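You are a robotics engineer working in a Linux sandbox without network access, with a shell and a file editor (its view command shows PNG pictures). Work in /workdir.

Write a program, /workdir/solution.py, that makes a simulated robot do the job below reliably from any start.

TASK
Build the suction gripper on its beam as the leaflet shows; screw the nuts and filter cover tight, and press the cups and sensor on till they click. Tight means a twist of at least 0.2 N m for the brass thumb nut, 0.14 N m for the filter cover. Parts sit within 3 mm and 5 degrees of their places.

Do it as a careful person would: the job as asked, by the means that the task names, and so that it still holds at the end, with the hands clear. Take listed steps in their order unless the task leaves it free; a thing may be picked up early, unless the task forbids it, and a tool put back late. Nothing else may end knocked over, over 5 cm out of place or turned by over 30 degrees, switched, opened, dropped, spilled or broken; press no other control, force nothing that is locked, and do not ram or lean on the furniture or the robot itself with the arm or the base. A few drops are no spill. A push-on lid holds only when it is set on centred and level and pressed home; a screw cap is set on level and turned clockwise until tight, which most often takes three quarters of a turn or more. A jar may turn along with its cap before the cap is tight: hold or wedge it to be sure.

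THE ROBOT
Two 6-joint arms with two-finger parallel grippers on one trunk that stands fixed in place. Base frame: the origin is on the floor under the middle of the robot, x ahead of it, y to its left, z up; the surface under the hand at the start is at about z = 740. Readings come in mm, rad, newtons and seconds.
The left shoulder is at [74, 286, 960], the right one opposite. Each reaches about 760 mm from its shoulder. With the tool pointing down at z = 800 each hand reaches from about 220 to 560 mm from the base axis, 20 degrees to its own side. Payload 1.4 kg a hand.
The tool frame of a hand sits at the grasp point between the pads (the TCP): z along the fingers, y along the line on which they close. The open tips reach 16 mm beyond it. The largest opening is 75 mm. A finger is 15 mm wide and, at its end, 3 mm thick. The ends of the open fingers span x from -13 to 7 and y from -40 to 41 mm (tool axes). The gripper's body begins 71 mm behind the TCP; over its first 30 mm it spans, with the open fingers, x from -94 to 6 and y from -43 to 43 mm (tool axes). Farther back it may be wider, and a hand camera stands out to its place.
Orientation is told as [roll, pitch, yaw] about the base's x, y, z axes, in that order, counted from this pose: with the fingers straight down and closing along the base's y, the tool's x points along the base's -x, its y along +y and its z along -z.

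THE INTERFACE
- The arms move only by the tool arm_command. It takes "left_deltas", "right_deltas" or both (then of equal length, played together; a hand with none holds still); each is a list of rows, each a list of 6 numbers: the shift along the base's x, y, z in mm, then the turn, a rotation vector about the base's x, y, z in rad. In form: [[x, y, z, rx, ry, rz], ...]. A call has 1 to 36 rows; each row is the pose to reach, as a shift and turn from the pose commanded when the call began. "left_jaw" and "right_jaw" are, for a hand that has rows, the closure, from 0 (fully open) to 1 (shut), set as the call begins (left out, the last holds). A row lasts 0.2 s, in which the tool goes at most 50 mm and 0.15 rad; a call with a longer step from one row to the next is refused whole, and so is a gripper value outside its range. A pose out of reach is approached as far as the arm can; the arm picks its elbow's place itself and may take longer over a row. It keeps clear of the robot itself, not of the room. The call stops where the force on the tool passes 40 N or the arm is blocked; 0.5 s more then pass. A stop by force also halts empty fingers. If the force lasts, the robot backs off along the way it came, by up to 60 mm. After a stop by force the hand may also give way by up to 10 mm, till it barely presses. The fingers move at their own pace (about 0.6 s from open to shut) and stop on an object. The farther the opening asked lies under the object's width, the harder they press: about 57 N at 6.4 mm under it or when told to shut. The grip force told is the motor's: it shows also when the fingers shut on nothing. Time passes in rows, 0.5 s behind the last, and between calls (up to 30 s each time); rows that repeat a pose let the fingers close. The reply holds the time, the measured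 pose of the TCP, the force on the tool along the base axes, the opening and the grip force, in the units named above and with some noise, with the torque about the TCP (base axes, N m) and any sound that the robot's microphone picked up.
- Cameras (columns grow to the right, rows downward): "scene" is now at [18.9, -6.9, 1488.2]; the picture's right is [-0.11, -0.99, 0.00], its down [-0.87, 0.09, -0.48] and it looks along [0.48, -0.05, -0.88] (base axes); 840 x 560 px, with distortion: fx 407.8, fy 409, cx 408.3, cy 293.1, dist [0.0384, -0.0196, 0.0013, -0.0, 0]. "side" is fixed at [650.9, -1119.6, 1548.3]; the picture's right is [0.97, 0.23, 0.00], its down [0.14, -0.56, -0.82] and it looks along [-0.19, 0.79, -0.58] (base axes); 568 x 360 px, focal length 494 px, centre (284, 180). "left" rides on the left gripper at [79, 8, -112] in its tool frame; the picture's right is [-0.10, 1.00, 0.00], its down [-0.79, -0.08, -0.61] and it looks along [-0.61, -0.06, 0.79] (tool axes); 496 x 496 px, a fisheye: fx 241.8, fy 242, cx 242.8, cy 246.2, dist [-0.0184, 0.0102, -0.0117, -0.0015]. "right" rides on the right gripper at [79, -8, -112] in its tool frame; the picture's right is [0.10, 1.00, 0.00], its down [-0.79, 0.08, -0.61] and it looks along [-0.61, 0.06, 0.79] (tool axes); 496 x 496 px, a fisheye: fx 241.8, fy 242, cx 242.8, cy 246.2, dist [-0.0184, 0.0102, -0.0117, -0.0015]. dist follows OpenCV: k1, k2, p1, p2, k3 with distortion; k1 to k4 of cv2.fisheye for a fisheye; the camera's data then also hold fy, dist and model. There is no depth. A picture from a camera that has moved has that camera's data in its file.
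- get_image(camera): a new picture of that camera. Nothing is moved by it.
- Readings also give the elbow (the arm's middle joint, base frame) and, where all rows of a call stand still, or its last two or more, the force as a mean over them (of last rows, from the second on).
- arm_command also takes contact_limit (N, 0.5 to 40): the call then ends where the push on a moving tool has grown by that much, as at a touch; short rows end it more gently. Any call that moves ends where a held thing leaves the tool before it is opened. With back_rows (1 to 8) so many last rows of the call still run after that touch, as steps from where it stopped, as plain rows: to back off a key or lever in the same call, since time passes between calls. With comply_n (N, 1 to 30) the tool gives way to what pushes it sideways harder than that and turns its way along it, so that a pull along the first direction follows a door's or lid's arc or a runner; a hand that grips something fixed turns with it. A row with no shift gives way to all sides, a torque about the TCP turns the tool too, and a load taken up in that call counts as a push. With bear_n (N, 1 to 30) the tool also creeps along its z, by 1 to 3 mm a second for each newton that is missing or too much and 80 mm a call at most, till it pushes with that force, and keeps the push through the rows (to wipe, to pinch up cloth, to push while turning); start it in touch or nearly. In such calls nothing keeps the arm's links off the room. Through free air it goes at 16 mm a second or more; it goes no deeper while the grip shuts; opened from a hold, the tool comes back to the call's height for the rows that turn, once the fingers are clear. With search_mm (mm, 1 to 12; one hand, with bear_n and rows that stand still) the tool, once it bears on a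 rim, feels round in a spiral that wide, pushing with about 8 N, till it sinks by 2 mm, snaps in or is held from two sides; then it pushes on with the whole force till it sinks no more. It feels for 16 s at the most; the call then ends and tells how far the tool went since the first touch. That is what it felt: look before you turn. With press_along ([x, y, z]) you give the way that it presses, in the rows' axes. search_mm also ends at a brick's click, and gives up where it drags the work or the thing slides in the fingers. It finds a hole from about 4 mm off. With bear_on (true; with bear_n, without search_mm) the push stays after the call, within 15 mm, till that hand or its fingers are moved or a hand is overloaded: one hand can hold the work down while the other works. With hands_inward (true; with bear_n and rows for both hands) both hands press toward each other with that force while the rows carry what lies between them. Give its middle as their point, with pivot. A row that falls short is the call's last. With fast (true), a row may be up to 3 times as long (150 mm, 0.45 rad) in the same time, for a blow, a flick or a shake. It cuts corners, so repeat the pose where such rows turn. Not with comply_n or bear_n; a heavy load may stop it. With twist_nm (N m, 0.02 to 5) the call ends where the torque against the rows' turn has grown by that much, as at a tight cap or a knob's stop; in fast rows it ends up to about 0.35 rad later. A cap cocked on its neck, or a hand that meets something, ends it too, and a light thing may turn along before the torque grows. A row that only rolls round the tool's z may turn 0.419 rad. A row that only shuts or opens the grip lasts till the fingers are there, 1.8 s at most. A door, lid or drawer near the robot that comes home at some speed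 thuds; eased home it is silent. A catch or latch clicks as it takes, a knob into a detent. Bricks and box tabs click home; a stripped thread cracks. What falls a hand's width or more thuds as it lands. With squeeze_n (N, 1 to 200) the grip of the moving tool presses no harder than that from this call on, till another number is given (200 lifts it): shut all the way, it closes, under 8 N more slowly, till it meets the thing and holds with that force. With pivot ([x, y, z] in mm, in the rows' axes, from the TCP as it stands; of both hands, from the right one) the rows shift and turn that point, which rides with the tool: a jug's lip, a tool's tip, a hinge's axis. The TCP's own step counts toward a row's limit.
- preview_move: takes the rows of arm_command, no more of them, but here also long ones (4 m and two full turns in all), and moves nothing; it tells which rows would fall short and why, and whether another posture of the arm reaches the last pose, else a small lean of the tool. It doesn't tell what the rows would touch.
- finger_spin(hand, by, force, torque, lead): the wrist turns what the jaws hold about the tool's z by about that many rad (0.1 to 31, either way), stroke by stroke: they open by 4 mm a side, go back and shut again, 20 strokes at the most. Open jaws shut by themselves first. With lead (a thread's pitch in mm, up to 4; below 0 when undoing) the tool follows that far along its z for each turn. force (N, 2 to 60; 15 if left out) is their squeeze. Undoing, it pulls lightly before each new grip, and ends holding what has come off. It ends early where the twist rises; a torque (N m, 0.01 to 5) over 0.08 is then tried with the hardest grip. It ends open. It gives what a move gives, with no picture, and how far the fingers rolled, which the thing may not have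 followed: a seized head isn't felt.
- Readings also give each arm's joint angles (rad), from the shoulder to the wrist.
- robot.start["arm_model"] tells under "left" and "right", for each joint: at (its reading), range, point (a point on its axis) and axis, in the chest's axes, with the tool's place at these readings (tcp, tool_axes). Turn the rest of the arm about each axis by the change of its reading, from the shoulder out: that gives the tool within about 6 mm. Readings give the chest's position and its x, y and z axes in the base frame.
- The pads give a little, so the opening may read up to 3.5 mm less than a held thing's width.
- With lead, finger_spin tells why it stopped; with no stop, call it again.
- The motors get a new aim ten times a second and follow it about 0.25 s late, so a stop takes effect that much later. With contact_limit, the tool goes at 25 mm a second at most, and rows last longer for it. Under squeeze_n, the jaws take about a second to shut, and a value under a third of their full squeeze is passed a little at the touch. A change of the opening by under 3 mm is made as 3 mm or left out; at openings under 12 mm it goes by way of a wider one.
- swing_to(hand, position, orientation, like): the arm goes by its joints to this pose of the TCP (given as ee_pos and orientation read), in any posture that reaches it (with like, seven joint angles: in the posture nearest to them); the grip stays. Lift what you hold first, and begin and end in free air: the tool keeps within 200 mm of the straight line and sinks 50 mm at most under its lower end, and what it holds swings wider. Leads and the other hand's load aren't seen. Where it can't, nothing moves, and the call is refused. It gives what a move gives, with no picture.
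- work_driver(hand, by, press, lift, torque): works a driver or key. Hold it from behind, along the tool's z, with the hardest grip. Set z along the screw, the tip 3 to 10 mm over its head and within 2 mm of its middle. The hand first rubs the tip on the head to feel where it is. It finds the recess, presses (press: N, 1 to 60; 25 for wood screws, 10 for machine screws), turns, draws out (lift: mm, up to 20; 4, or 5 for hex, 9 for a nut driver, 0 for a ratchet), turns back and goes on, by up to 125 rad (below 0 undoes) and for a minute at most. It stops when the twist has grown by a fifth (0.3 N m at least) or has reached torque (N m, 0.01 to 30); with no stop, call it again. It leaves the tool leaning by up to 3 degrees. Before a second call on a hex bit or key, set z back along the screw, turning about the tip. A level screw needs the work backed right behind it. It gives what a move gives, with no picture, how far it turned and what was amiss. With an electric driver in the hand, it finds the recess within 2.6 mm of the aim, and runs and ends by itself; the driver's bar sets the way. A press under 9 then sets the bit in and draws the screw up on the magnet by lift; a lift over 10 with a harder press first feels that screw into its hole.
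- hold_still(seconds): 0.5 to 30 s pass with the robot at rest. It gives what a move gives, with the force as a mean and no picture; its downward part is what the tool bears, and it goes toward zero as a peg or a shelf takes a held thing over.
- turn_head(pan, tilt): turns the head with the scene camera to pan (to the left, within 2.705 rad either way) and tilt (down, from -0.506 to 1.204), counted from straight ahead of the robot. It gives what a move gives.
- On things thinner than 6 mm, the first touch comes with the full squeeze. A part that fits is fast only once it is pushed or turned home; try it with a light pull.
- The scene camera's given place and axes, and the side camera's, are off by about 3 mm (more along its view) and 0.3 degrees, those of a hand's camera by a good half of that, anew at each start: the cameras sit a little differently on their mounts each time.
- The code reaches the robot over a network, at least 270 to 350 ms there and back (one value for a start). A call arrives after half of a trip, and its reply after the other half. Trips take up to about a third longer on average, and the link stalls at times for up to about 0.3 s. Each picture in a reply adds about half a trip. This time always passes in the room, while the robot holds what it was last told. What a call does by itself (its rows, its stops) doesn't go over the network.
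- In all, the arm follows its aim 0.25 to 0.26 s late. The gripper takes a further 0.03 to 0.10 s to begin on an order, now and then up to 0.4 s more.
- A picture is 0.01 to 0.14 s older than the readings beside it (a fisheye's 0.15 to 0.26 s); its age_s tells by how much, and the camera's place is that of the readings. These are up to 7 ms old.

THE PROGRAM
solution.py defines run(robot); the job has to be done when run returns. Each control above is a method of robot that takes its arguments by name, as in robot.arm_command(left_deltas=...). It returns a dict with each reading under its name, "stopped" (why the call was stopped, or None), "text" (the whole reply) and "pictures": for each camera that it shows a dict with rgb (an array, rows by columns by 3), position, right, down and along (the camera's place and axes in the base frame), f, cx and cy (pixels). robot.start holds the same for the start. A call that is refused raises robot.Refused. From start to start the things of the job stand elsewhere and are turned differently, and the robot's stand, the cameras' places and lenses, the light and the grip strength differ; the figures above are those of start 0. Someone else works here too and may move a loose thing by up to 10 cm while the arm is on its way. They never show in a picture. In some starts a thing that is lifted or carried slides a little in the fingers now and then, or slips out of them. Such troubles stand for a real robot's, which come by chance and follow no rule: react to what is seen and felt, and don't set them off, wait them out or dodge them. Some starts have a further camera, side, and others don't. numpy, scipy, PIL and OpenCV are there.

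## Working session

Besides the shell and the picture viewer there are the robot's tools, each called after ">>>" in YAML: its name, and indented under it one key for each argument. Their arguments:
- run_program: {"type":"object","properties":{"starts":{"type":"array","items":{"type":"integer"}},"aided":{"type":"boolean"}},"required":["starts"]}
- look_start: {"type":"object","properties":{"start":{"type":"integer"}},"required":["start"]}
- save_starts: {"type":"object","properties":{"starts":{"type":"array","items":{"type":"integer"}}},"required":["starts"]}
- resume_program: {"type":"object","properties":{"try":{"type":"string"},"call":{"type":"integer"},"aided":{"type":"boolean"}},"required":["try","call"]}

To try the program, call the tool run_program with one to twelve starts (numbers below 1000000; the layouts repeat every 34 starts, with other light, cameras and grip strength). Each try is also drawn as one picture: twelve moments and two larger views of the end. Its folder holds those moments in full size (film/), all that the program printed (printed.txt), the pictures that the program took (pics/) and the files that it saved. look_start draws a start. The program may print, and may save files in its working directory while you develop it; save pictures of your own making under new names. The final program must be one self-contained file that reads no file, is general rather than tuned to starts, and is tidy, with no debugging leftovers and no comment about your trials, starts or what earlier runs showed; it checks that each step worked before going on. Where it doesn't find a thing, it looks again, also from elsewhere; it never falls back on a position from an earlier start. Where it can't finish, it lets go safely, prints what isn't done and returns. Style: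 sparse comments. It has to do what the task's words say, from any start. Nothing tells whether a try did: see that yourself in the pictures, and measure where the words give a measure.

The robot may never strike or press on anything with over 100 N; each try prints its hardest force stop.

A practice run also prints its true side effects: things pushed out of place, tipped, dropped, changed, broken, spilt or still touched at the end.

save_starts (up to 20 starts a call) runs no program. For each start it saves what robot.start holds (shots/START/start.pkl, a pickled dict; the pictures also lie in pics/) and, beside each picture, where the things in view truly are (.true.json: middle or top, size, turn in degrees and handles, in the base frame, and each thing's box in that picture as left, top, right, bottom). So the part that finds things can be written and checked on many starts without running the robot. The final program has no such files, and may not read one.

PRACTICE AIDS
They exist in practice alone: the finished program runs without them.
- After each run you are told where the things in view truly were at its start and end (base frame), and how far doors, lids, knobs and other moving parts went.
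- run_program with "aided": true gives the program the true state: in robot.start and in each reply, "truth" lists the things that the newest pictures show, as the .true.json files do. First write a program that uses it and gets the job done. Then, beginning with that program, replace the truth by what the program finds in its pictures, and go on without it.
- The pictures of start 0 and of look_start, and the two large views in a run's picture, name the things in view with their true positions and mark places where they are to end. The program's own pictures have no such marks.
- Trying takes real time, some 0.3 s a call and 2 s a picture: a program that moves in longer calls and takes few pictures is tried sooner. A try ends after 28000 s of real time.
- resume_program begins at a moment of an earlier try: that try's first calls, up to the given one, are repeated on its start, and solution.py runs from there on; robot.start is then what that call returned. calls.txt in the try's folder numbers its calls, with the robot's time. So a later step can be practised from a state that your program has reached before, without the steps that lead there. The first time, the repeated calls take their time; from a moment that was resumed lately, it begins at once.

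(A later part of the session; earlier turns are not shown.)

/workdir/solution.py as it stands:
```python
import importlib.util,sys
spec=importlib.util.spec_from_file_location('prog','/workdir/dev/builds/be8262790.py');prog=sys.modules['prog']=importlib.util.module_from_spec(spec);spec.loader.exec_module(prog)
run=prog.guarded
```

```bash
cd /workdir; sed -n 1,310p src/60_job.py
```

```text
# ---------------------------------------------------------------- the job

SQUEEZE = {"cross arm": 200, "nut": 30, "cup": 200, "filter": 15, "cover": 25, "sensor": 30}
CUP_HOLD = 20.5     # opening that holds a cup without closing its bore
# Height over the seat on top of the pin, the drop that tells it has entered, the push and the turns to feel with.
Feel = namedtuple("Feel", "rise drop force angles")
FEEL = {
    "cross arm": Feel(STUD_TOP - BEAM_TOP, 3.5, 3, (0.2, -0.2, 0.1, 0)),
    "nut": Feel(12.5, 3.0, 3, (0.2, -0.15, 0.2, 0)),
    "cup": Feel(NIPPLE_TOP - NIPPLE_FOOT, 3.3, 2, (0.2, -0.2, 0)),
    "filter": Feel(FILTER_PIN - FILTER_SEAT, 2.5, 3, (0.15, -0.15, 0)),
    "cover": Feel(FILTER_SEAT - COVER_SEAT, -1.5, 3, (0.2, -0.2, 0)),
    "sensor": Feel(SENSOR_PIN - BEAM_TOP, 3.0, 3, (0.07, -0.07, 0.04, 0)),
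}
HOPS = [(0, 0), (-2, 0), (2, 0), (0, 1.5), (0, -1.5), (-4, 0), (4, 0), (-2, 1.5), (2, -1.5), (2, 1.5), (-2, -1.5)]
LOOSE_HEIGHT = {"cross arm": 2, "nut": 9, "cup": 4.5, "filter": 2.5, "cover": 9, "sensor": 7}   # when just set on
TIGHT = {"nut": 0.2, "cover": 0.14}


class Job:
    def __init__(self, robot):
        self.robot, self.arms, self.world = robot, [Arm(robot, name) for name in SIDE], None
        self.unparked, self.active = list(self.arms), None
        self.held = self.hold = self.first_hold = self.handle = None
        self.bias, self.sought, self.last_seen = {}, 0, None

    # ---- moving

    def park(self, arm):
        target = tool_pose((270, -330 * SIDE[arm.name], 980), 0, 0.1)
        if self.world is None:
            arm.glide(target)
        else:
            self.fly(arm, target)
        self.unparked.remove(arm)

    def travel(self, arm, target, opening=None):
        for other in [other for other in self.unparked if other is not arm]:
            self.park(other)
        self.unparked, self.active = [arm], arm
        self.fly(arm, target, opening)

    def fly(self, arm, target, opening=None):
        """Lifts the hand, swings it over whatever lies between and lowers it to the target."""
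        start, centre, relief = arm.tool, shoulder(arm.name), Relief(self.world)
        cloud = hand_cloud(arm.name, round(max(arm.opening, opening or 0)))
        if self.held:
            cloud = np.vstack([cloud, apply(self.hold, self.held.shape.edges(UP)[0])])
        a, b = (bearing(T[:3, 3] - centre) for T in (start, target))
        A, B, step = turned(start, -a, centre), turned(target, -b, centre), gap(start, target)
        turn = yaw_of(B) - yaw_of(A)
        shares = np.linspace(0, 1, int(max(norm(step[:3]) / 25, norm(step[3:]) / 0.1, abs(turn) / 0.1)) + 2)
        path = np.array([self.reachable(arm, turned(blend(A, B, t, turn), a + t * (b - a), centre), cloud) for t in shares])
        need = maximum_filter1d(path[:, 2, 3] + 16 - relief.headroom(path, cloud), 5)
        need = np.minimum(np.maximum.accumulate(need), np.maximum.accumulate(need[::-1])[::-1])
        path = [self.reachable(arm, raised(T, max(z - T[2, 3], 0)), cloud) for T, z in zip(path, need)]
        if path[0][2, 3] > start[2, 3] + 8:
            arm.glide(raised(start, min(25, path[0][2, 3] - start[2, 3])), path[0], speed=110, free=False)
        if path[-1][2, 3] > target[2, 3] + 8:
            arm.glide(*path[1:], opening=opening)
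            arm.glide(target, speed=110)
        else:
            arm.glide(*path[1:-1], target, opening=opening)

    def reachable(self, arm, T, cloud):
        """The pose, moved off the wall and toward or from the shoulder as far as it has to be."""
        T = shifted(T, [0, min(self.world.wall - 12 - apply(T, cloud)[:, 1].max(), 0), 0])
        way = unit((T[:3, 3] - shoulder(arm.name)) * [1, 1, 0])
        shifts = np.arange(0, 150, 3).repeat(2) * np.tile([-1, 1], 50)
        poses = shifted(np.tile(T, (len(shifts), 1, 1)), np.outer(shifts, way))
        return poses[np.minimum(arm.slack(poses), 0.12).argmax()]

    def rise(self, arm, height, opening=None):
        cloud = hand_cloud(arm.name, round(arm.opening))
        arm.glide(raised(arm.tool, height / 2), self.reachable(arm, raised(arm.tool, height), cloud),
                  speed=60, opening=opening, free=False)

    # ---- looking

    def follow(self):
        if self.held:
            self.held.T = self.active.tool @ self.hold

    def look(self, arm):
        view = arm.picture()
        view.balance(self.world.beam.p)
        self.follow()
        C0 = view.C
        view.score = arm.calibrate(view, [self.world.beam], self.world.bodies(self.world.beam) + [self.held] * bool(self.held))
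        note('look', arm.name, view.score, deg(gap(C0, view.C)))
        self.follow()
        return view

    def find_beam(self):
        score, beam = find_beam(View(self.robot.start["pictures"]["scene"]))
        for pan in (0.0, -0.3, 0.3):
            if score > 0.45:
                break
            for arm in list(self.unparked):
                self.park(arm)
            self.robot.turn_head(pan=pan, tilt=1.0)
            score, beam = find_beam(View(self.robot.get_image(camera="scene")["pictures"]["scene"]))
        note('beam', score, beam and beam.p)
        if score < 0.35:
            raise Trouble("the beam was not found")
        return beam

    def survey(self, shift=0.0):
        """Pictures of the whole table from both hands."""
        views, beam = [], self.world.beam.p
        for arm in sorted(self.arms, key=lambda arm: arm not in self.unparked):
            side = -SIDE[arm.name]
            stations = [(-150, 170, 960, -0.2, 5), (-190, 310, 940, 0, -8), (-190, 80, 940, -0.3, -8), (-50, 170, 900, -0.9, 25),
                        (-40, 170, 900, 0.6, 25), (10, 310, 920, 0, 12), (0, 90, 910, -0.4, 15)]
            for n, (x, y, z, heading, lean) in enumerate(stations):
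                poses = [tool_pose((beam[0] + x, beam[1] + side * y, z), side * (heading + shift), rad(more))
                         for more in range(lean, 50, 3)]
                self.travel(arm, next((T for T in poses if arm.slack(T) > 0.15), poses[-1]), 75)
                view = self.look(arm)
                snap(f's{n}', view, [self.world.beam])
                if view.score:
                    views.append(view)
                elif n < 7:
                    stations.append(stations[n])
        if len(views) < 4:
            raise Trouble("the hands' cameras do not find the beam")
        return views

    def begin(self):
        beam = self.find_beam()
        for arm in self.arms:
            score, seat = arm.seat_camera(View(self.robot.start["pictures"][arm.name]))
            note('seat', arm.name, score)
            arm.seat = seat if score > 0.35 else arm.seat
        if self.arms[0] in self.unparked:
            self.park(self.arms[0])
        self.world = World(beam)
        views = self.survey()
        self.world.map_table(views)
        self.world.search(views)

    def inspect(self, point):
        """Close pictures of a place from three sides."""
        relief, views = Relief(self.world), []
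        point = np.r_[point[:2], TABLE + 125]
        tables = [(rate(arm, relief, point, HEADINGS, 75) + 0.5 * (arm is not self.active), arm) for arm in self.arms]
        costs, arm = min(tables, key=lambda table: table[0].min())
        while not np.isfinite(costs.min()) and point[0] > 200:
            point = point - [25, 0, 0]
            costs = rate(arm, relief, point, HEADINGS, 75)
        costs = costs + 2 * lean_cost(LEANS + rad(18))
        for _ in range(3):
            i, k = lowest_index(costs)
            if np.isfinite(costs[i, k]):
                self.travel(arm, grasp_pose(point, HEADINGS[i], LEANS[k]), 75)
                views.append(self.look(arm))
                snap('inspect', views[-1], self.world.loose + self.world.fitted, self.world.bodies())
            costs = costs + 10 * np.exp(-(wrap(HEADINGS - HEADINGS[i]) / rad(40))**2)[:, None]
        return views

    def find_missing(self, kind):
        """Looks for lost parts: where one was last seen, then all over the table."""
        def lost():
            return sum(map(self.world.missing, NEEDED))

        if lost() > self.sought or self.world.missing(kind):
            if self.last_seen is not None:
                self.world.search(self.inspect(self.last_seen))
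            for shift in (0.3, -0.3):
                if lost() > self.sought or self.world.missing(kind):
                    self.world.search(self.survey(shift))
        self.sought, self.last_seen = lost(), None

    def refit(self, arm, view, part):
        """Fits a loose part anew in a view. Returns whether it is still there."""
        S = np.diag([part.doubt, part.doubt, 0.1] + [1e-4 if part.upright else 0.03] * 2
                    + [1e-4 if part.upright and part.kind in ROUND else 0.03 * part.doubt])**2
        S[:3, :3] += arm.doubt_at(view, part.centre)
        others = self.world.around(part)
        fit = view.fit([part], others, S, (6, 4, 3, 2, 2), part.centre)
        if fit.score < 0.55:
            S[:2, :2] += 25 * np.eye(2)
            wide = view.fit([part], others, S, (14, 10, 6, 4, 3, 2, 2), part.centre)
            fit = wide if wide.score > fit.score + 0.12 else fit
        note('  refit', part.kind, fit.score, int(fit.count), deg(fit.x), part.centre)
        snap('refit', view, [part.moved(fit.D)], others)
        if self.world.absent(view, part, fit):
            return False
        if fit.score > 0.25 and fit.count > 15:
            part.T, part.doubt = fit.D @ part.T, min(part.doubt, 0.8)
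        return True

    def lose(self, part, view):
        self.world.loose.remove(part)
        self.last_seen = part.centre
        for found in self.world.search([view]):
            found.doubt = 3.0
        raise Trouble(f"the {part.kind} is not where it was")

    def sight(self, arm, seat=None):
        """Measures how the held part sits in the fingers, and where its seat is."""
        view, part = self.look(arm), self.held
        others = self.world.around(part)
        if seat is not None and seat.parent is not self.world.beam:
            bar = seat.parent
            bar.T = bar.home @ pose(rz(yaw_of(inv(bar.home) @ bar.T)))
            fit = view.fit([bar], self.world.around(bar) + [part], [0.3, 0.3, 0.1, 0.003, 0.003, 0.02], (4, 3, 2, 2))
            note('  parent', fit.score, int(fit.count), deg(fit.x))
            bar.T = fit.D @ bar.T if fit.score > 0.3 else bar.T
        part.T = arm.tool @ self.first_hold
        ray, R = unit(part.centre - view.eye), arm.tool[:3, :3]
        S = np.diag([1.5] * 3 + [0.025, 0.025, 1e-4 if part.kind in ROUND else 0.02])**2
        S[:3, :3] -= 2.24 * np.outer(ray, ray)
        fit = view.fit([part], others, S, (5, 3, 2, 2), part.centre)
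        note('  held', part.kind, fit.score, int(fit.count), deg(fit.x), arm.opening)
        if fit.score < 0.55:
            S[:3, :3] += 9 * (np.eye(3) - np.outer(R[:, 1], R[:, 1]))
            S[3:, 3:] += 0.15**2 * np.outer(R[:, 1], R[:, 1])
            starts = [np.r_[0, 0, -down, turn * R[:, 1]] for down in (0, 4) for turn in (0, -0.15, 0.15)]
            slid = max((view.fit([part], others, S, (10, 7, 5, 3, 2, 2), part.centre, x) for x in starts), key=lambda f: f.score)
            note('  slid?', slid.score, int(slid.count), deg(slid.x))
            if slid.score > max(fit.score + 0.15, 0.35):
                fit, self.first_hold = slid, inv(arm.tool) @ slid.D @ part.T
        snap('held', view, [part.moved(fit.D)], others)
        if self.world.absent(view, part, fit):
            self.held, self.last_seen = None, part.centre
            raise Trouble(f"the {part.kind} is not in the fingers")
        part.T = fit.D @ part.T if fit.score > 0.2 else part.T
        self.hold = inv(arm.tool) @ part.T
        return view

    def measure(self, arm, seat):
        """Fits a part that was set on its seat. Returns its height over the seat, or None where it isn't there."""
        view, others = self.look(arm), self.world.around(seat)
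        spread = [0.6, 0.6, 3, 0.04, 0.04, 1e-4 if seat.kind in ROUND else 0.03]
        if seat.kind == "cross arm":
            spread[3:5] = 0.02, 0.02
        starts = [np.r_[0, 0, dz, 0, 0, 0] for dz in (0, -3, 3)]
        fit = max((view.fit([seat], others, spread, (5, 3, 2, 2), start=x) for x in starts), key=lambda f: f.score)
        snap('measure', view, [seat.moved(fit.D)], others)
        note('  measure', seat.kind, fit.score, int(fit.count), deg(gap(seat.home, fit.D @ seat.T)))
        if self.world.absent(view, seat, fit):
            return None
        seat.T = fit.D @ seat.T if fit.score > 0.2 else seat.T
        return seat.p[2] - seat.home[2, 3]

    # ---- handling

    def pick(self, move):
        part, arm, handle = move.part, move.hold.arm, move.hold.handle

        def grasp():
            point, headings = closings(part, handle)
            return grasp_pose(point, headings[abs(wrap(headings - move.heading)).argmin()], move.lean)

        def in_sight(height):
            eye = (raised(grasp(), height) @ arm.mount)[:3, 3]
            return np.mean(cast([part] + self.world.around(part), eye, unit(inner - eye))[2] == 0)

        inner = apply(part.T, part.shape.centre + 0.7 * (part.shape.hull - part.shape.centre))
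        heights = [h for h in (45, 65, 85, 105) if h == 45 or arm.slack(raised(grasp(), h)) > 0.06]
        over = max(heights, key=lambda h: min(in_sight(h), 0.75))
        cloud = hand_cloud(arm.name, round(move.hold.opening))
        self.travel(arm, self.reachable(arm, raised(grasp(), over), cloud), move.hold.opening)
        for height in (13, 0):
            view, before = self.look(arm), part.centre
            if not self.refit(arm, view, part):
                self.lose(part, view)
            if self.world.recheck(view, part.centre, part):
                self.last_seen = part.centre
                self.world.search([view])
                raise Trouble("a part nearby has been moved")
            if norm(part.centre - before) > 4 and Relief(self.world, part).clearance(grasp()[None], cloud)[0] < 1.5:
                raise Trouble(f"no room for the fingers at the {part.kind}")
            lead = [raised(grasp(), min(over - 5, 40))] if norm(part.centre - before) > 3 and height else []
            arm.glide(*lead, raised(grasp(), height), speed=80 if height else 50)
        arm.settle(grasp(), (1.0, 1.0, 0.8, 0.02), GRIP)
        note('at grasp', deg(gap(grasp(), arm.tool)))
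        soft = part.kind == "cup"
        arm.grip(CUP_HOLD if soft else 0, 6, squeeze_n=SQUEEZE[part.kind])
        note('closed', arm.opening, arm.reply[arm.name + '_grip_force'], true_of(part))
        if not soft and not handle.width - 4.5 < arm.opening < handle.width + 3:
            arm.grip(move.hold.opening)
            part.doubt = 4.0
            raise Trouble(f"the fingers did not take the {part.kind}")
        self.world.loose.remove(part)
        self.held, self.handle, self.hold = part, handle, self.squared(part, handle, inv(arm.tool) @ part.T)
        self.first_hold = self.hold
        part.squash = min((arm.opening + 0.8) / handle.width, 1) if soft else 1

    @staticmethod
    def squared(part, handle, hold):
        """A part's pose in the tool's axes once the fingers have centred it and turned it square."""
        R, point = hold[:3, :3], apply(hold, handle.point)
        if handle.axis is None:
            R = expm(-np.arcsin(R[1, 2]) * unit(np.cross(R[:, 2], [0, 1, 0]))) @ R
            R = R @ rz(np.arctan2(-R[1, 0], R[1, 1])) if part.kind in ROUND else R
        else:
            across = R[:, handle.axis] * np.sign(R[1, handle.axis])
            R = expm(np.cross(across, [0, 1, 0])) @ R
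        return pose(R, point * [1, 0, 1] - R @ handle.point)

    def release(self, arm, opening):
        arm.grip(CUP_HOLD if self.held.kind == "cup" else 0, 2)
        self.follow()
        part, self.held = self.held, None
        arm.grip(opening, 4)
        part.squash = 1
```

```bash
cd /workdir; sed -n 310,610p src/60_job.py; cat dev/hook.py; cat build.py
```

```text
        part.squash = 1
        return part

    def put(self, move):
        arm, part = move.hold.arm, self.held

        def goal(height):
            T = grasp_pose(np.r_[move.spot, TABLE], move.end_heading, move.end_lean)
            return raised(T, TABLE + height - apply(T @ self.hold, part.shape.hull)[:, 2].min())

        self.travel(arm, goal(20))
        self.sight(arm)
        arm.glide(goal(2.5), speed=50)
        arm.settle(goal(2), (3, 3, 1, 0.05), GRIP, 3)
        arm.send(arm.dip_commands(apply(arm.tool, GRIP), 3))
        note('put', apply(arm.tool @ self.hold, part.shape.hull)[:, 2].min(), arm.force)
        self.release(arm, move.hold.opening)
        R = part.T[:3, :3]
        if part.kind in ROUND and abs(R[2, 2]) < 0.7:
            R = rz(bearing(R[:, 2])) @ ry(rad(84 if part.kind == "cup" else 90))
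        else:
            k = abs(R[2]).argmax()
            axis = np.cross(R[:, k] * np.sign(R[2, k]), UP)
            R = expm(unit(axis) * np.arcsin(norm(axis))) @ R
        swing = 0.6 * (R - part.T[:3, :3]) @ part.shape.centre
        part = self.world.resting(part.kind, R, (part.centre + swing)[:2])
        part.doubt = 3.0
        self.world.loose.append(part)
        self.rise(arm, 40)
        view = self.look(arm)
        if not self.refit(arm, view, part):
            self.lose(part, view)
        part.doubt = 2.5

    def insert(self, move):
        """Feels the held part onto its pin and lets it go there."""
        arm, seat, part, feel = move.hold.arm, move.seat, self.held, FEEL[move.part.kind]
        ahead = rz(move.end_heading)

        def goal(height, offset=(0, 0)):
            if part.kind in ROUND:
                S = pose(rz(move.end_heading - yaw_of(inv(self.hold))), seat.home[:3, 3])
            else:
                S = min((seat.home @ pose(rz(turn)) for turn in (0, np.pi)),
                        key=lambda S: abs(wrap(yaw_of(S @ inv(self.hold)) - move.end_heading)))
            return shifted(S @ inv(self.hold), ahead @ [*offset, height])

        def foot():
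            return apply(arm.tool, self.hold[:3, 3])

        clear = 29 if part.kind == "cover" else feel.rise
        self.travel(arm, goal(clear + 14))
        self.sight(arm, seat)
        if part.kind == "cover":
            arm.glide(goal(clear + 4), speed=40)
            arm.settle(goal(clear + 3), (0.8, 0.8, 1.5, 0.02), self.hold[:3, 3])
        bias = self.bias.setdefault((arm.name, part.kind), np.array([0.6, 0.0]))
        for hop in HOPS:
            offset = bias + hop
            arm.glide(goal(feel.rise + 3.2, offset), speed=40)
            for again in (True, False):
                hover = goal(feel.rise + 1.8, offset + [0.4, 0])
                arm.settle(hover, (0.4, 0.35, 0.8, 0.02), self.hold[:3, 3], 5)
                if again:
                    self.sight(arm, seat)
            note('hover', offset, (foot() - seat.home[:3, 3]) @ ahead, np.degrees((arm.tool @ self.hold)[:2, 2]), true_of(part))
            arm.twirl(goal(feel.rise - (part.kind == "cup"), offset), foot(), 2.3, feel.force, feel.angles)
            note('twirl', part.kind, (foot() - seat.home[:3, 3]) @ ahead, arm.force @ ahead, arm.opening)
            if foot()[2] < seat.home[2, 3] + feel.rise - feel.drop:
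                break
            self.rise(arm, 5)
        else:
            raise Trouble(f"the {part.kind} does not find its pin")
        bias += 0.4 * np.array(hop)
        probe_note(self, arm, seat, ahead)
        if part.kind in ("cross arm", "filter", "sensor"):
            for height, force in ((9, 4), (0, 4), (0, 7))[part.kind != "cross arm":]:
                arm.push(goal(height), foot(), force)
                note('push', (foot() - seat.home[:3, 3]) @ ahead, arm.force @ ahead)
        self.release(arm, self.handle.width + 12)
        seat.T, seat.filled = raised(seat.home, {"nut": 6, "cover": 6, "cup": 1.5, "sensor": 3}.get(part.kind, 0)), True
        self.rise(arm, 32)
        height = self.measure(arm, seat)
        if height is None or height > LOOSE_HEIGHT[seat.kind] or tilt_of(seat.T) > (0.06 if seat.kind == "cross arm" else 0.2):
            self.examine(seat)

    def examine(self, seat):
        """Looks at a doubtful part from all sides, and counts it loose or lost unless it sits on its seat."""
        views, others, tried = self.inspect(seat.p), self.world.around(seat), []
        for height in (0, 4, 8, FEEL[seat.kind].rise):
            part = Part(seat.kind, raised(seat.home, height))
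            spread = [1.0, 1.0, 2.0, 0.05, 0.05, 1e-4 if seat.kind in ROUND else 0.04]
            locate(views, part, others, spread, (5, 3, 2))
            tried.append((locate(views, part, others, spread, (3, 2)), part))
        score, part = max(tried, key=lambda t: t[0])
        off = gap(seat.home, part.T)
        note('examine', seat.kind, score, deg(off))
        if score > 0.35 and off[2] < LOOSE_HEIGHT[seat.kind] and norm(off[:2]) < 2.5 and tilt_of(part.T) < 0.17:
            seat.T = part.T
            return
        seat.filled, seat.T, self.last_seen = False, seat.home, seat.p
        if score > 0.35:
            self.world.loose.append(part)
        else:
            self.world.search(views)
        raise Trouble(f"the {seat.kind} does not sit on its seat")

    def screw(self, seat):
        handle = HANDLES[seat.kind][0]
        opening, home = handle.width + 13, seat.home[:3, 3]
        arm, lean, first, last = Planner(self.world, self.arms).sweep(seat, opening)
        sweep, middle, feed = first - last, (first + last) / 2, (1.0 if seat.kind == "nut" else 1.6) / (2 * np.pi)
        note('screw', seat.kind, arm.name, np.degrees([lean, first, last]))

        def at(heading):
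            return grasp_pose(home + UP * (height + handle.point[2]), heading, lean)

        def turn(to, opening, wait, force=0.0, **options):
            heading = middle + wrap(yaw_of(arm.tool) - middle)
            reply = arm.stroke(at(heading), home, to - heading, opening, wait, force, **options)
            return reply["stopped"], wrap(yaw_of(arm.tool) - middle) + middle - heading

        def measured():
            arm.grip(opening, 3)
            found = self.measure(arm, seat)
            if found is None:
                self.rise(arm, 35)
                self.examine(seat)
            return np.clip(seat.p[2] - home[2], 0, 9)

        height, budget = np.clip(seat.p[2] - home[2], 0, 9), 12 * 2 * np.pi
        self.travel(arm, raised(at(first), 35), opening)
        height = measured()
        arm.glide(at(first), speed=50)
        arm.settle(at(first), point=GRIP)
        unseen = 0.0
        while budget > 0:
            stopped, angle = turn(last, 0, 5, 3 * (height > 4.5), squeeze_n=20, twist_nm=0.15)
            note('stroke', np.degrees(angle), (apply(arm.tool, GRIP) - home) @ rz(middle), arm.force, arm.twist_about(home), arm.opening, height)
            budget, unseen, height = budget - sweep, unseen - angle, max(height + feed * angle, 0)
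            if stopped or unseen > (2.5 if height > 4.5 else 7):
                arm.grip(0, 2)
                height, unseen = measured(), 0.0
            if stopped and height > 2.5:
                turn(middle, opening, 1)
                turn(first, 0, 5, squeeze_n=20)
            elif stopped:
                turn(min(middle + rad(25), first), opening, 1)
                arm.settle(at(yaw_of(arm.tool)), (0.7, 0.7, 1, 0.03), GRIP)
                seat.fast = self.tighten(arm, home, 1.5 * TIGHT[seat.kind] + 0.13 + 0.15 * np.sin(abs(lean)))
                arm.grip(0, 2)
                if seat.fast:
                    break
            turn(first, opening, 3)
        arm.grip(opening, 3)
        self.rise(arm, 32)
        height = self.measure(arm, seat)
        seat.fast = seat.fast and height is not None and height < 2.5
        if not seat.fast:
            self.examine(seat)
            raise Trouble(f"the {seat.kind} is not tight")
        seat.T = seat.home

    @staticmethod
    def tighten(arm, centre, torque):
        """Turns in small steps with the hardest grip. Returns whether the torque was reached."""
        arm.grip(0, 6, squeeze_n=200)
        start, twists = arm.tool, [0]
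        for angle in rad(np.arange(4, 49, 4)):
            reply = arm.send(arm.commands_for([turned(start, -angle, centre)])[0] * 4)
            twists.append(arm.twist_about(centre))
            note('  tighten', np.degrees([angle, yaw_of(arm.tool) - yaw_of(start)]), twists[-1], arm.force, arm.opening)
            if reply["stopped"] or np.mean(twists[-2:]) > torque or twists[-1] > torque + 0.1:
                return not reply["stopped"]
        return False

    def press(self, seat):
        """Presses a part home with the shut fingers."""
        top = seat.shape.hull[:, 2].max()
        arm, heading, lean = Planner(self.world, self.arms).stance(seat.home[:3, 3] + UP * top, 0, TIP, seat)
        note('press', seat.kind, arm.name, np.degrees([heading, lean]))

        def above(height):
            return grasp_pose(np.r_[seat.home[:2, 3], seat.p[2] + top + height], heading, lean, TIP)

        self.travel(arm, above(18))
        arm.grip(0, 4, squeeze_n=10)
        self.look(arm)
        arm.glide(above(3), speed=40)
        arm.settle(above(2), (0.8, 0.7, 1, 0.03), TIP)
        tip = apply(arm.tool, TIP)
        arm.send(arm.dip_commands(tip, 3))
        rest = arm.rest_command()
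        for force in range(6, 37, 3):
            reply = arm.send(arm.bearing_down([rest] * 3, tip, force))
            note('  force', force, (apply(arm.tool, TIP) - seat.home[:3, 3]) @ rz(heading), arm.force @ rz(heading))
            seat.fast = any(sound in str(reply.get("heard")) for sound in ("snap", "click"))
            if seat.fast or reply["stopped"]:
                break
        arm.send([q for share in (0.6, 0.3, 0) for q in arm.bearing_down([rest] * 2, tip, share * force)])
        arm.unsettle(0.08)
        self.rise(arm, 20)
        arm.grip(50, 3)
        seat.T = seat.home
        height = self.measure(arm, seat)
        note('pressed', seat.fast, height, true_of(seat))
        if not seat.fast or height is None:
            seat.fast = False
            self.examine(seat)
            raise Trouble(f"the {seat.kind} did not click")
        seat.T = seat.home

    # ---- the whole

    def step(self, kind):
        """Does the next thing toward fitting all parts of a kind."""
        for seat in self.world.fitted:
            if not seat.fast and seat.kind in TIGHT:
                return self.screw(seat)
            if not seat.fast and seat.kind in ("cup", "sensor"):
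                return self.press(seat)
        self.find_missing(kind)
        if not any(part.kind == kind for part in self.world.loose):
            raise Trouble(f"no {kind} was found")
        move = Planner(self.world, self.arms).next_move(kind)
        if move.part is None:
            self.world.loose = [part for part in self.world.loose if part.kind != kind]
            raise Trouble(f"no {kind} can be reached")
        note('=====', describe(move))
        self.pick(move)
        if move.seat is None:
            return self.put(move)
        self.insert(move)
        move.seat.fast = kind in ("cross arm", "filter")

    def recover(self):
        """Lifts the hand clear and sets down what it still holds."""
        arm = self.active
        arm.unsettle(0.08)
        arm.send([arm.rest_command()] * 2)
        self.rise(arm, 30)
        if self.held:
            self.sight(arm)
            move = Planner(self.world, self.arms).unloading(arm, self.held, self.handle)
            if move.part is None:
                raise Trouble(f"no place for the {self.held.kind}")
            note('===== unload', describe(move))
            self.put(move)

    def build(self):
        self.begin()
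        for kind in NEEDED:
            setbacks, steps, shaken = 0, 0, False
            while shaken or not all(seat.fast for seat in self.world.seats if seat.kind == kind):
                checkpoint(self, shaken)
                try:
                    steps += 1
                    if shaken:
                        self.recover()
                    else:
                        self.step(kind)
                    shaken = False
                except (Trouble, self.robot.Refused) as trouble:
                    note('TROUBLE', repr(trouble))
                    setbacks, shaken = setbacks + 1, True
                    if setbacks > 8 + 2 * NEEDED[kind]:
                        raise Trouble(str(trouble))
                if steps > 40 + 12 * NEEDED[kind]:
                    raise Trouble(f"the {kind} takes too many tries")

    def withdraw(self):
        """Lets go of anything held, low over the table, and takes the hands away."""
        for _ in range(3):
            try:
                if self.held:
                    self.recover()
                for arm in list(self.unparked):
                    self.park(arm)
                return
            except (Trouble, self.robot.Refused):
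                continue


def run(robot):
    robot = tap(robot)
    job = Job(robot)
    job = restored(job)
    try:
        job.build()
    except (Trouble, robot.Refused) as trouble:
        print("Stopped:", trouble)
    job.withdraw()
    left = [seat.kind for seat in job.world.seats if not seat.fast] if job.world else list(NEEDED)
    print("Not done: " + ", ".join(left) if left else "The suction gripper is built.")

# ======== development hook
import pickle,sys,time
np.set_printoptions(precision=2,suppress=True,linewidth=200)
LOG=open('log.txt','a',buffering=1) if os.path.basename(os.getcwd())[:3].isdigit() else sys.stdout
class Tap:
    def __init__(s,robot,n=0):
        s.r=robot;s.start=robot.start;s.Refused=robot.Refused;s.n=n;s.t=0;s.truth=robot.start.get('truth');s.f=open('calls.pkl','wb')
        pickle.dump(('start',{},dict(robot.start)),s.f)
    def __getattr__(s,name):
        if name.startswith('__'): raise AttributeError(name)
        def call(**kw):
            r=getattr(s.r,name)(**kw);s.n+=1;s.t=r.get('t',s.t);s.truth=r.get('truth',s.truth)
            pickle.dump((name,kw,dict(r)),s.f);s.f.flush()
            extra=[f'{k}={v}' for k,v in r.items() if v is not None and not k.startswith(('left_','right_','chest','head')) and 'joints allow' not in k and k not in('t','text','pictures','truth','stops so far')]
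            if extra and name!='get_image': note('   !',*extra)
            return r
        return call
    def __reduce__(s): return (int,())
TAP=[None]
def note(*a):
    t=TAP[0];print(f'{t.n:4d} {t.t:6.1f}' if t else '',*[np.round(x,2) if isinstance(x,(float,np.ndarray)) else x for x in a],file=LOG)
def overlay(view,bodies,others=(),k=2):
    im=cv2.resize((255*np.clip(view.image[:,:,::-1]/255.,0,1)**.9).astype(np.uint8),None,fx=k,fy=k,interpolation=cv2.INTER_CUBIC)
    for b in bodies:
        P,G,g,w=view.outline(b,list(bodies)+list(others))
        if not len(P): continue
        uv,n=view.lens.across(inv(view.C),P,G);d,q=match(view.image,uv,n,g,2.5)
        for u,a,c in zip(uv,d,q): cv2.circle(im,tuple(np.round(k*(u+.5)-.5).astype(int)),1 if k>2 else 0,(0,255,0) if c>0 and abs(a)<.7 else (0,255,255) if c>0 else (0,0,255),-1)
    return im[::-1,::-1].copy() if view.lens.fisheye else im
def snap(tag,view,bodies=(),others=()):
    os.makedirs('v',exist_ok=True);im=view.image;view.image=np.clip(im,0,400).astype(np.float16)
    pickle.dump((view,[b.T for b in bodies],[(b.shape,b.squash) for b in bodies],[Body(b.shape,b.T,b.squash) for b in others]),open(f'v/{TAP[0].n:04d}_{tag.replace(" ","_")}.pkl','wb'));view.image=im
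def deg(x): return np.r_[x[:3],np.degrees(x[3:])]
def guarded(robot):
    import traceback
    try: run(robot)
    except Exception as e:
        traceback.print_exc(file=LOG);print('EXC',repr(e)[:200])
NAMES={'blue cross arm':'cross arm','white filter element':'filter','brass thumb nut':'nut','red suction cup':'cup'}
RESUME=None
def tap(robot):
    TAP[0]=Tap(robot);return TAP[0]
def restored(job):
    if not RESUME: return job
    j,n=pickle.load(open('/workdir/runs/'+RESUME,'rb'));j.robot=job.robot;job.robot.n=n;j.begin=lambda:None
    for a in j.arms: a.robot=job.robot
    for p in j.world.loose+j.world.seats: p.shape=SHAPES[p.kind]
    return j
def checkpoint(job,shaken):
    if shaken: return
    job.__dict__.pop('begin',None);os.makedirs('ck',exist_ok=True)
    pickle.dump((job,TAP[0].n),open(f'ck/{TAP[0].n}.pkl','wb'));note('checkpoint','cpu',round(time.process_time()))
def true_of(b):
    T=[t for t in TAP[0].truth or [] if norm(np.array(t['centre'][:2])-b.centre[:2])<15 and NAMES.get(t['name'])==b.kind]
    return [(t['centre'],t['tilt'],t['yaw'],t['foot_top_z']) for t in T]
def describe(m): return f"{m.cost:5.1f} {m.part.kind:9s} at {m.part.centre[:2].round()} tilt {np.degrees(tilt_of(m.part.T)):.0f} {m.hold.arm.name} h{m.hold.handle.point,m.hold.handle.axis,m.hold.handle.lift} o{m.hold.opening:.0f} pick({np.degrees(wrap(m.heading)):.0f},{np.degrees(m.lean):.0f}) -> {'SEAT '+str(m.seat.p[:2].round()) if m.seat else m.spot} ({np.degrees(wrap(m.end_heading)):.0f},{np.degrees(m.end_lean):.0f})"
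def probe_note(job,arm,seat,ahead):
    """dev: a picture while the part is on its pin, to measure the vision's bias"""
    job.sight(arm,seat);note('ONPIN',seat.kind,arm.name,(job.held.p-seat.home[:3,3])@ahead,np.degrees(job.held.T[:3,2]@ahead)[:2],true_of(job.held))
"""build.py            -> dev/prog.py only
   build.py dev [RESUME] -> solution.py that loads src + hook (development only)
   build.py FILE       -> the same with FILE appended
   build.py final      -> self-contained solution.py"""
import glob,sys,hashlib,re
src=''.join(open(f).read() for f in sorted(glob.glob('/workdir/src/*.py')))
mode=sys.argv[1] if len(sys.argv)>1 else None
full=src+open('/workdir/dev/hook.py').read()+(open(mode).read() if mode not in(None,'final','dev') else '')
if len(sys.argv)>2: full+=f'\nRESUME={sys.argv[2]!r}\n'
open('/workdir/dev/prog.py','w').write(full)
if mode=='final':
    out=''.join(l for l in src.splitlines(True) if not re.match(r'\s*(note|snap|checkpoint|probe_note)\(|\s*robot = tap\(|\s*job = restored\(|\s*C0 = ',l))
    compile(out,'solution.py','exec');open('/workdir/solution.py','w').write(out)
elif mode:
    f='/workdir/dev/builds/b%s.py'%hashlib.md5(full.encode()).hexdigest()[:8];open(f,'w').write(full)
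    open('/workdir/solution.py','w').write(f'''import importlib.util,sys
spec=importlib.util.spec_from_file_location('prog',{f!r});prog=sys.modules['prog']=importlib.util.module_from_spec(spec);spec.loader.exec_module(prog)
run=prog.guarded
''')
```

```bash
cd /workdir; for r in runs/034_start{7,0,10,8}; do echo $r; grep checkpoint $r/log.txt | tail -1; grep -c look $r/log.txt; done; ls runs | tr '\n' ' '; free -m; nproc; ls dev tmp | tr '\n' ' '
```

```text
runs/034_start7
1144 2383.9 checkpoint cpu 119
496
runs/034_start0
1274 3089.1 checkpoint cpu 67
366
runs/034_start10
 609 1731.2 checkpoint cpu 28
109
runs/034_start8
 301  555.4 checkpoint cpu 42
72
002_start1 004_start0 005_start0 006_start0 007_start1 007_start12 007_start3 007_start4 008_start0 008_start1 008_start2 008_start3 009_start0 010_start0 011_start0 012_start0 013_start0 014_start0 015_start0 016_start0 017_start0 018_start0 019_start0 020_start0 021_start0 022_start0 023_start0 024_start0 025_start0 026_start0 027_start0 028_start0 029_start0 030_start0 031_start0 032_start0 033_start1 033_start11 033_start16 033_start2 033_start4 033_start7 034_start0 034_start10 034_start7 034_start8                total        used        free      shared  buff/cache   available
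Mem:            3984         325        3692          13         181        3659
Swap:              0           0           0
2
dev: __pycache__ ba.py builds calls.py cam.py data.py ex.py hook.py kin.py lib.py loc.py mock.py mod.py plot.py prog.py refine.py rv.py show.py sv.py top.py vis.py  tmp: a.png b.png ba0.pkl beams.pkl c1.py c2.py c3.py cal1.pkl cal12.pkl cal3.pkl cal4.pkl cam.py f1.py f2.py far.py fr.py kin.py km.py km2.py km3.py lf.py m1.py m2.py mock mock.log o.py o1 o2 odd.py p1.py refined.pkl seg.pkl st.py surv.py surv0.png surv18.png surv2.py surv27.png surv9.png t1.py t2.py t3.py tr.py v1.py views0.pkl w1.py w2.py world1.pkl world11.pkl world16.pkl world2.pkl world4.pkl world7.pkl wv.py z.py 
```

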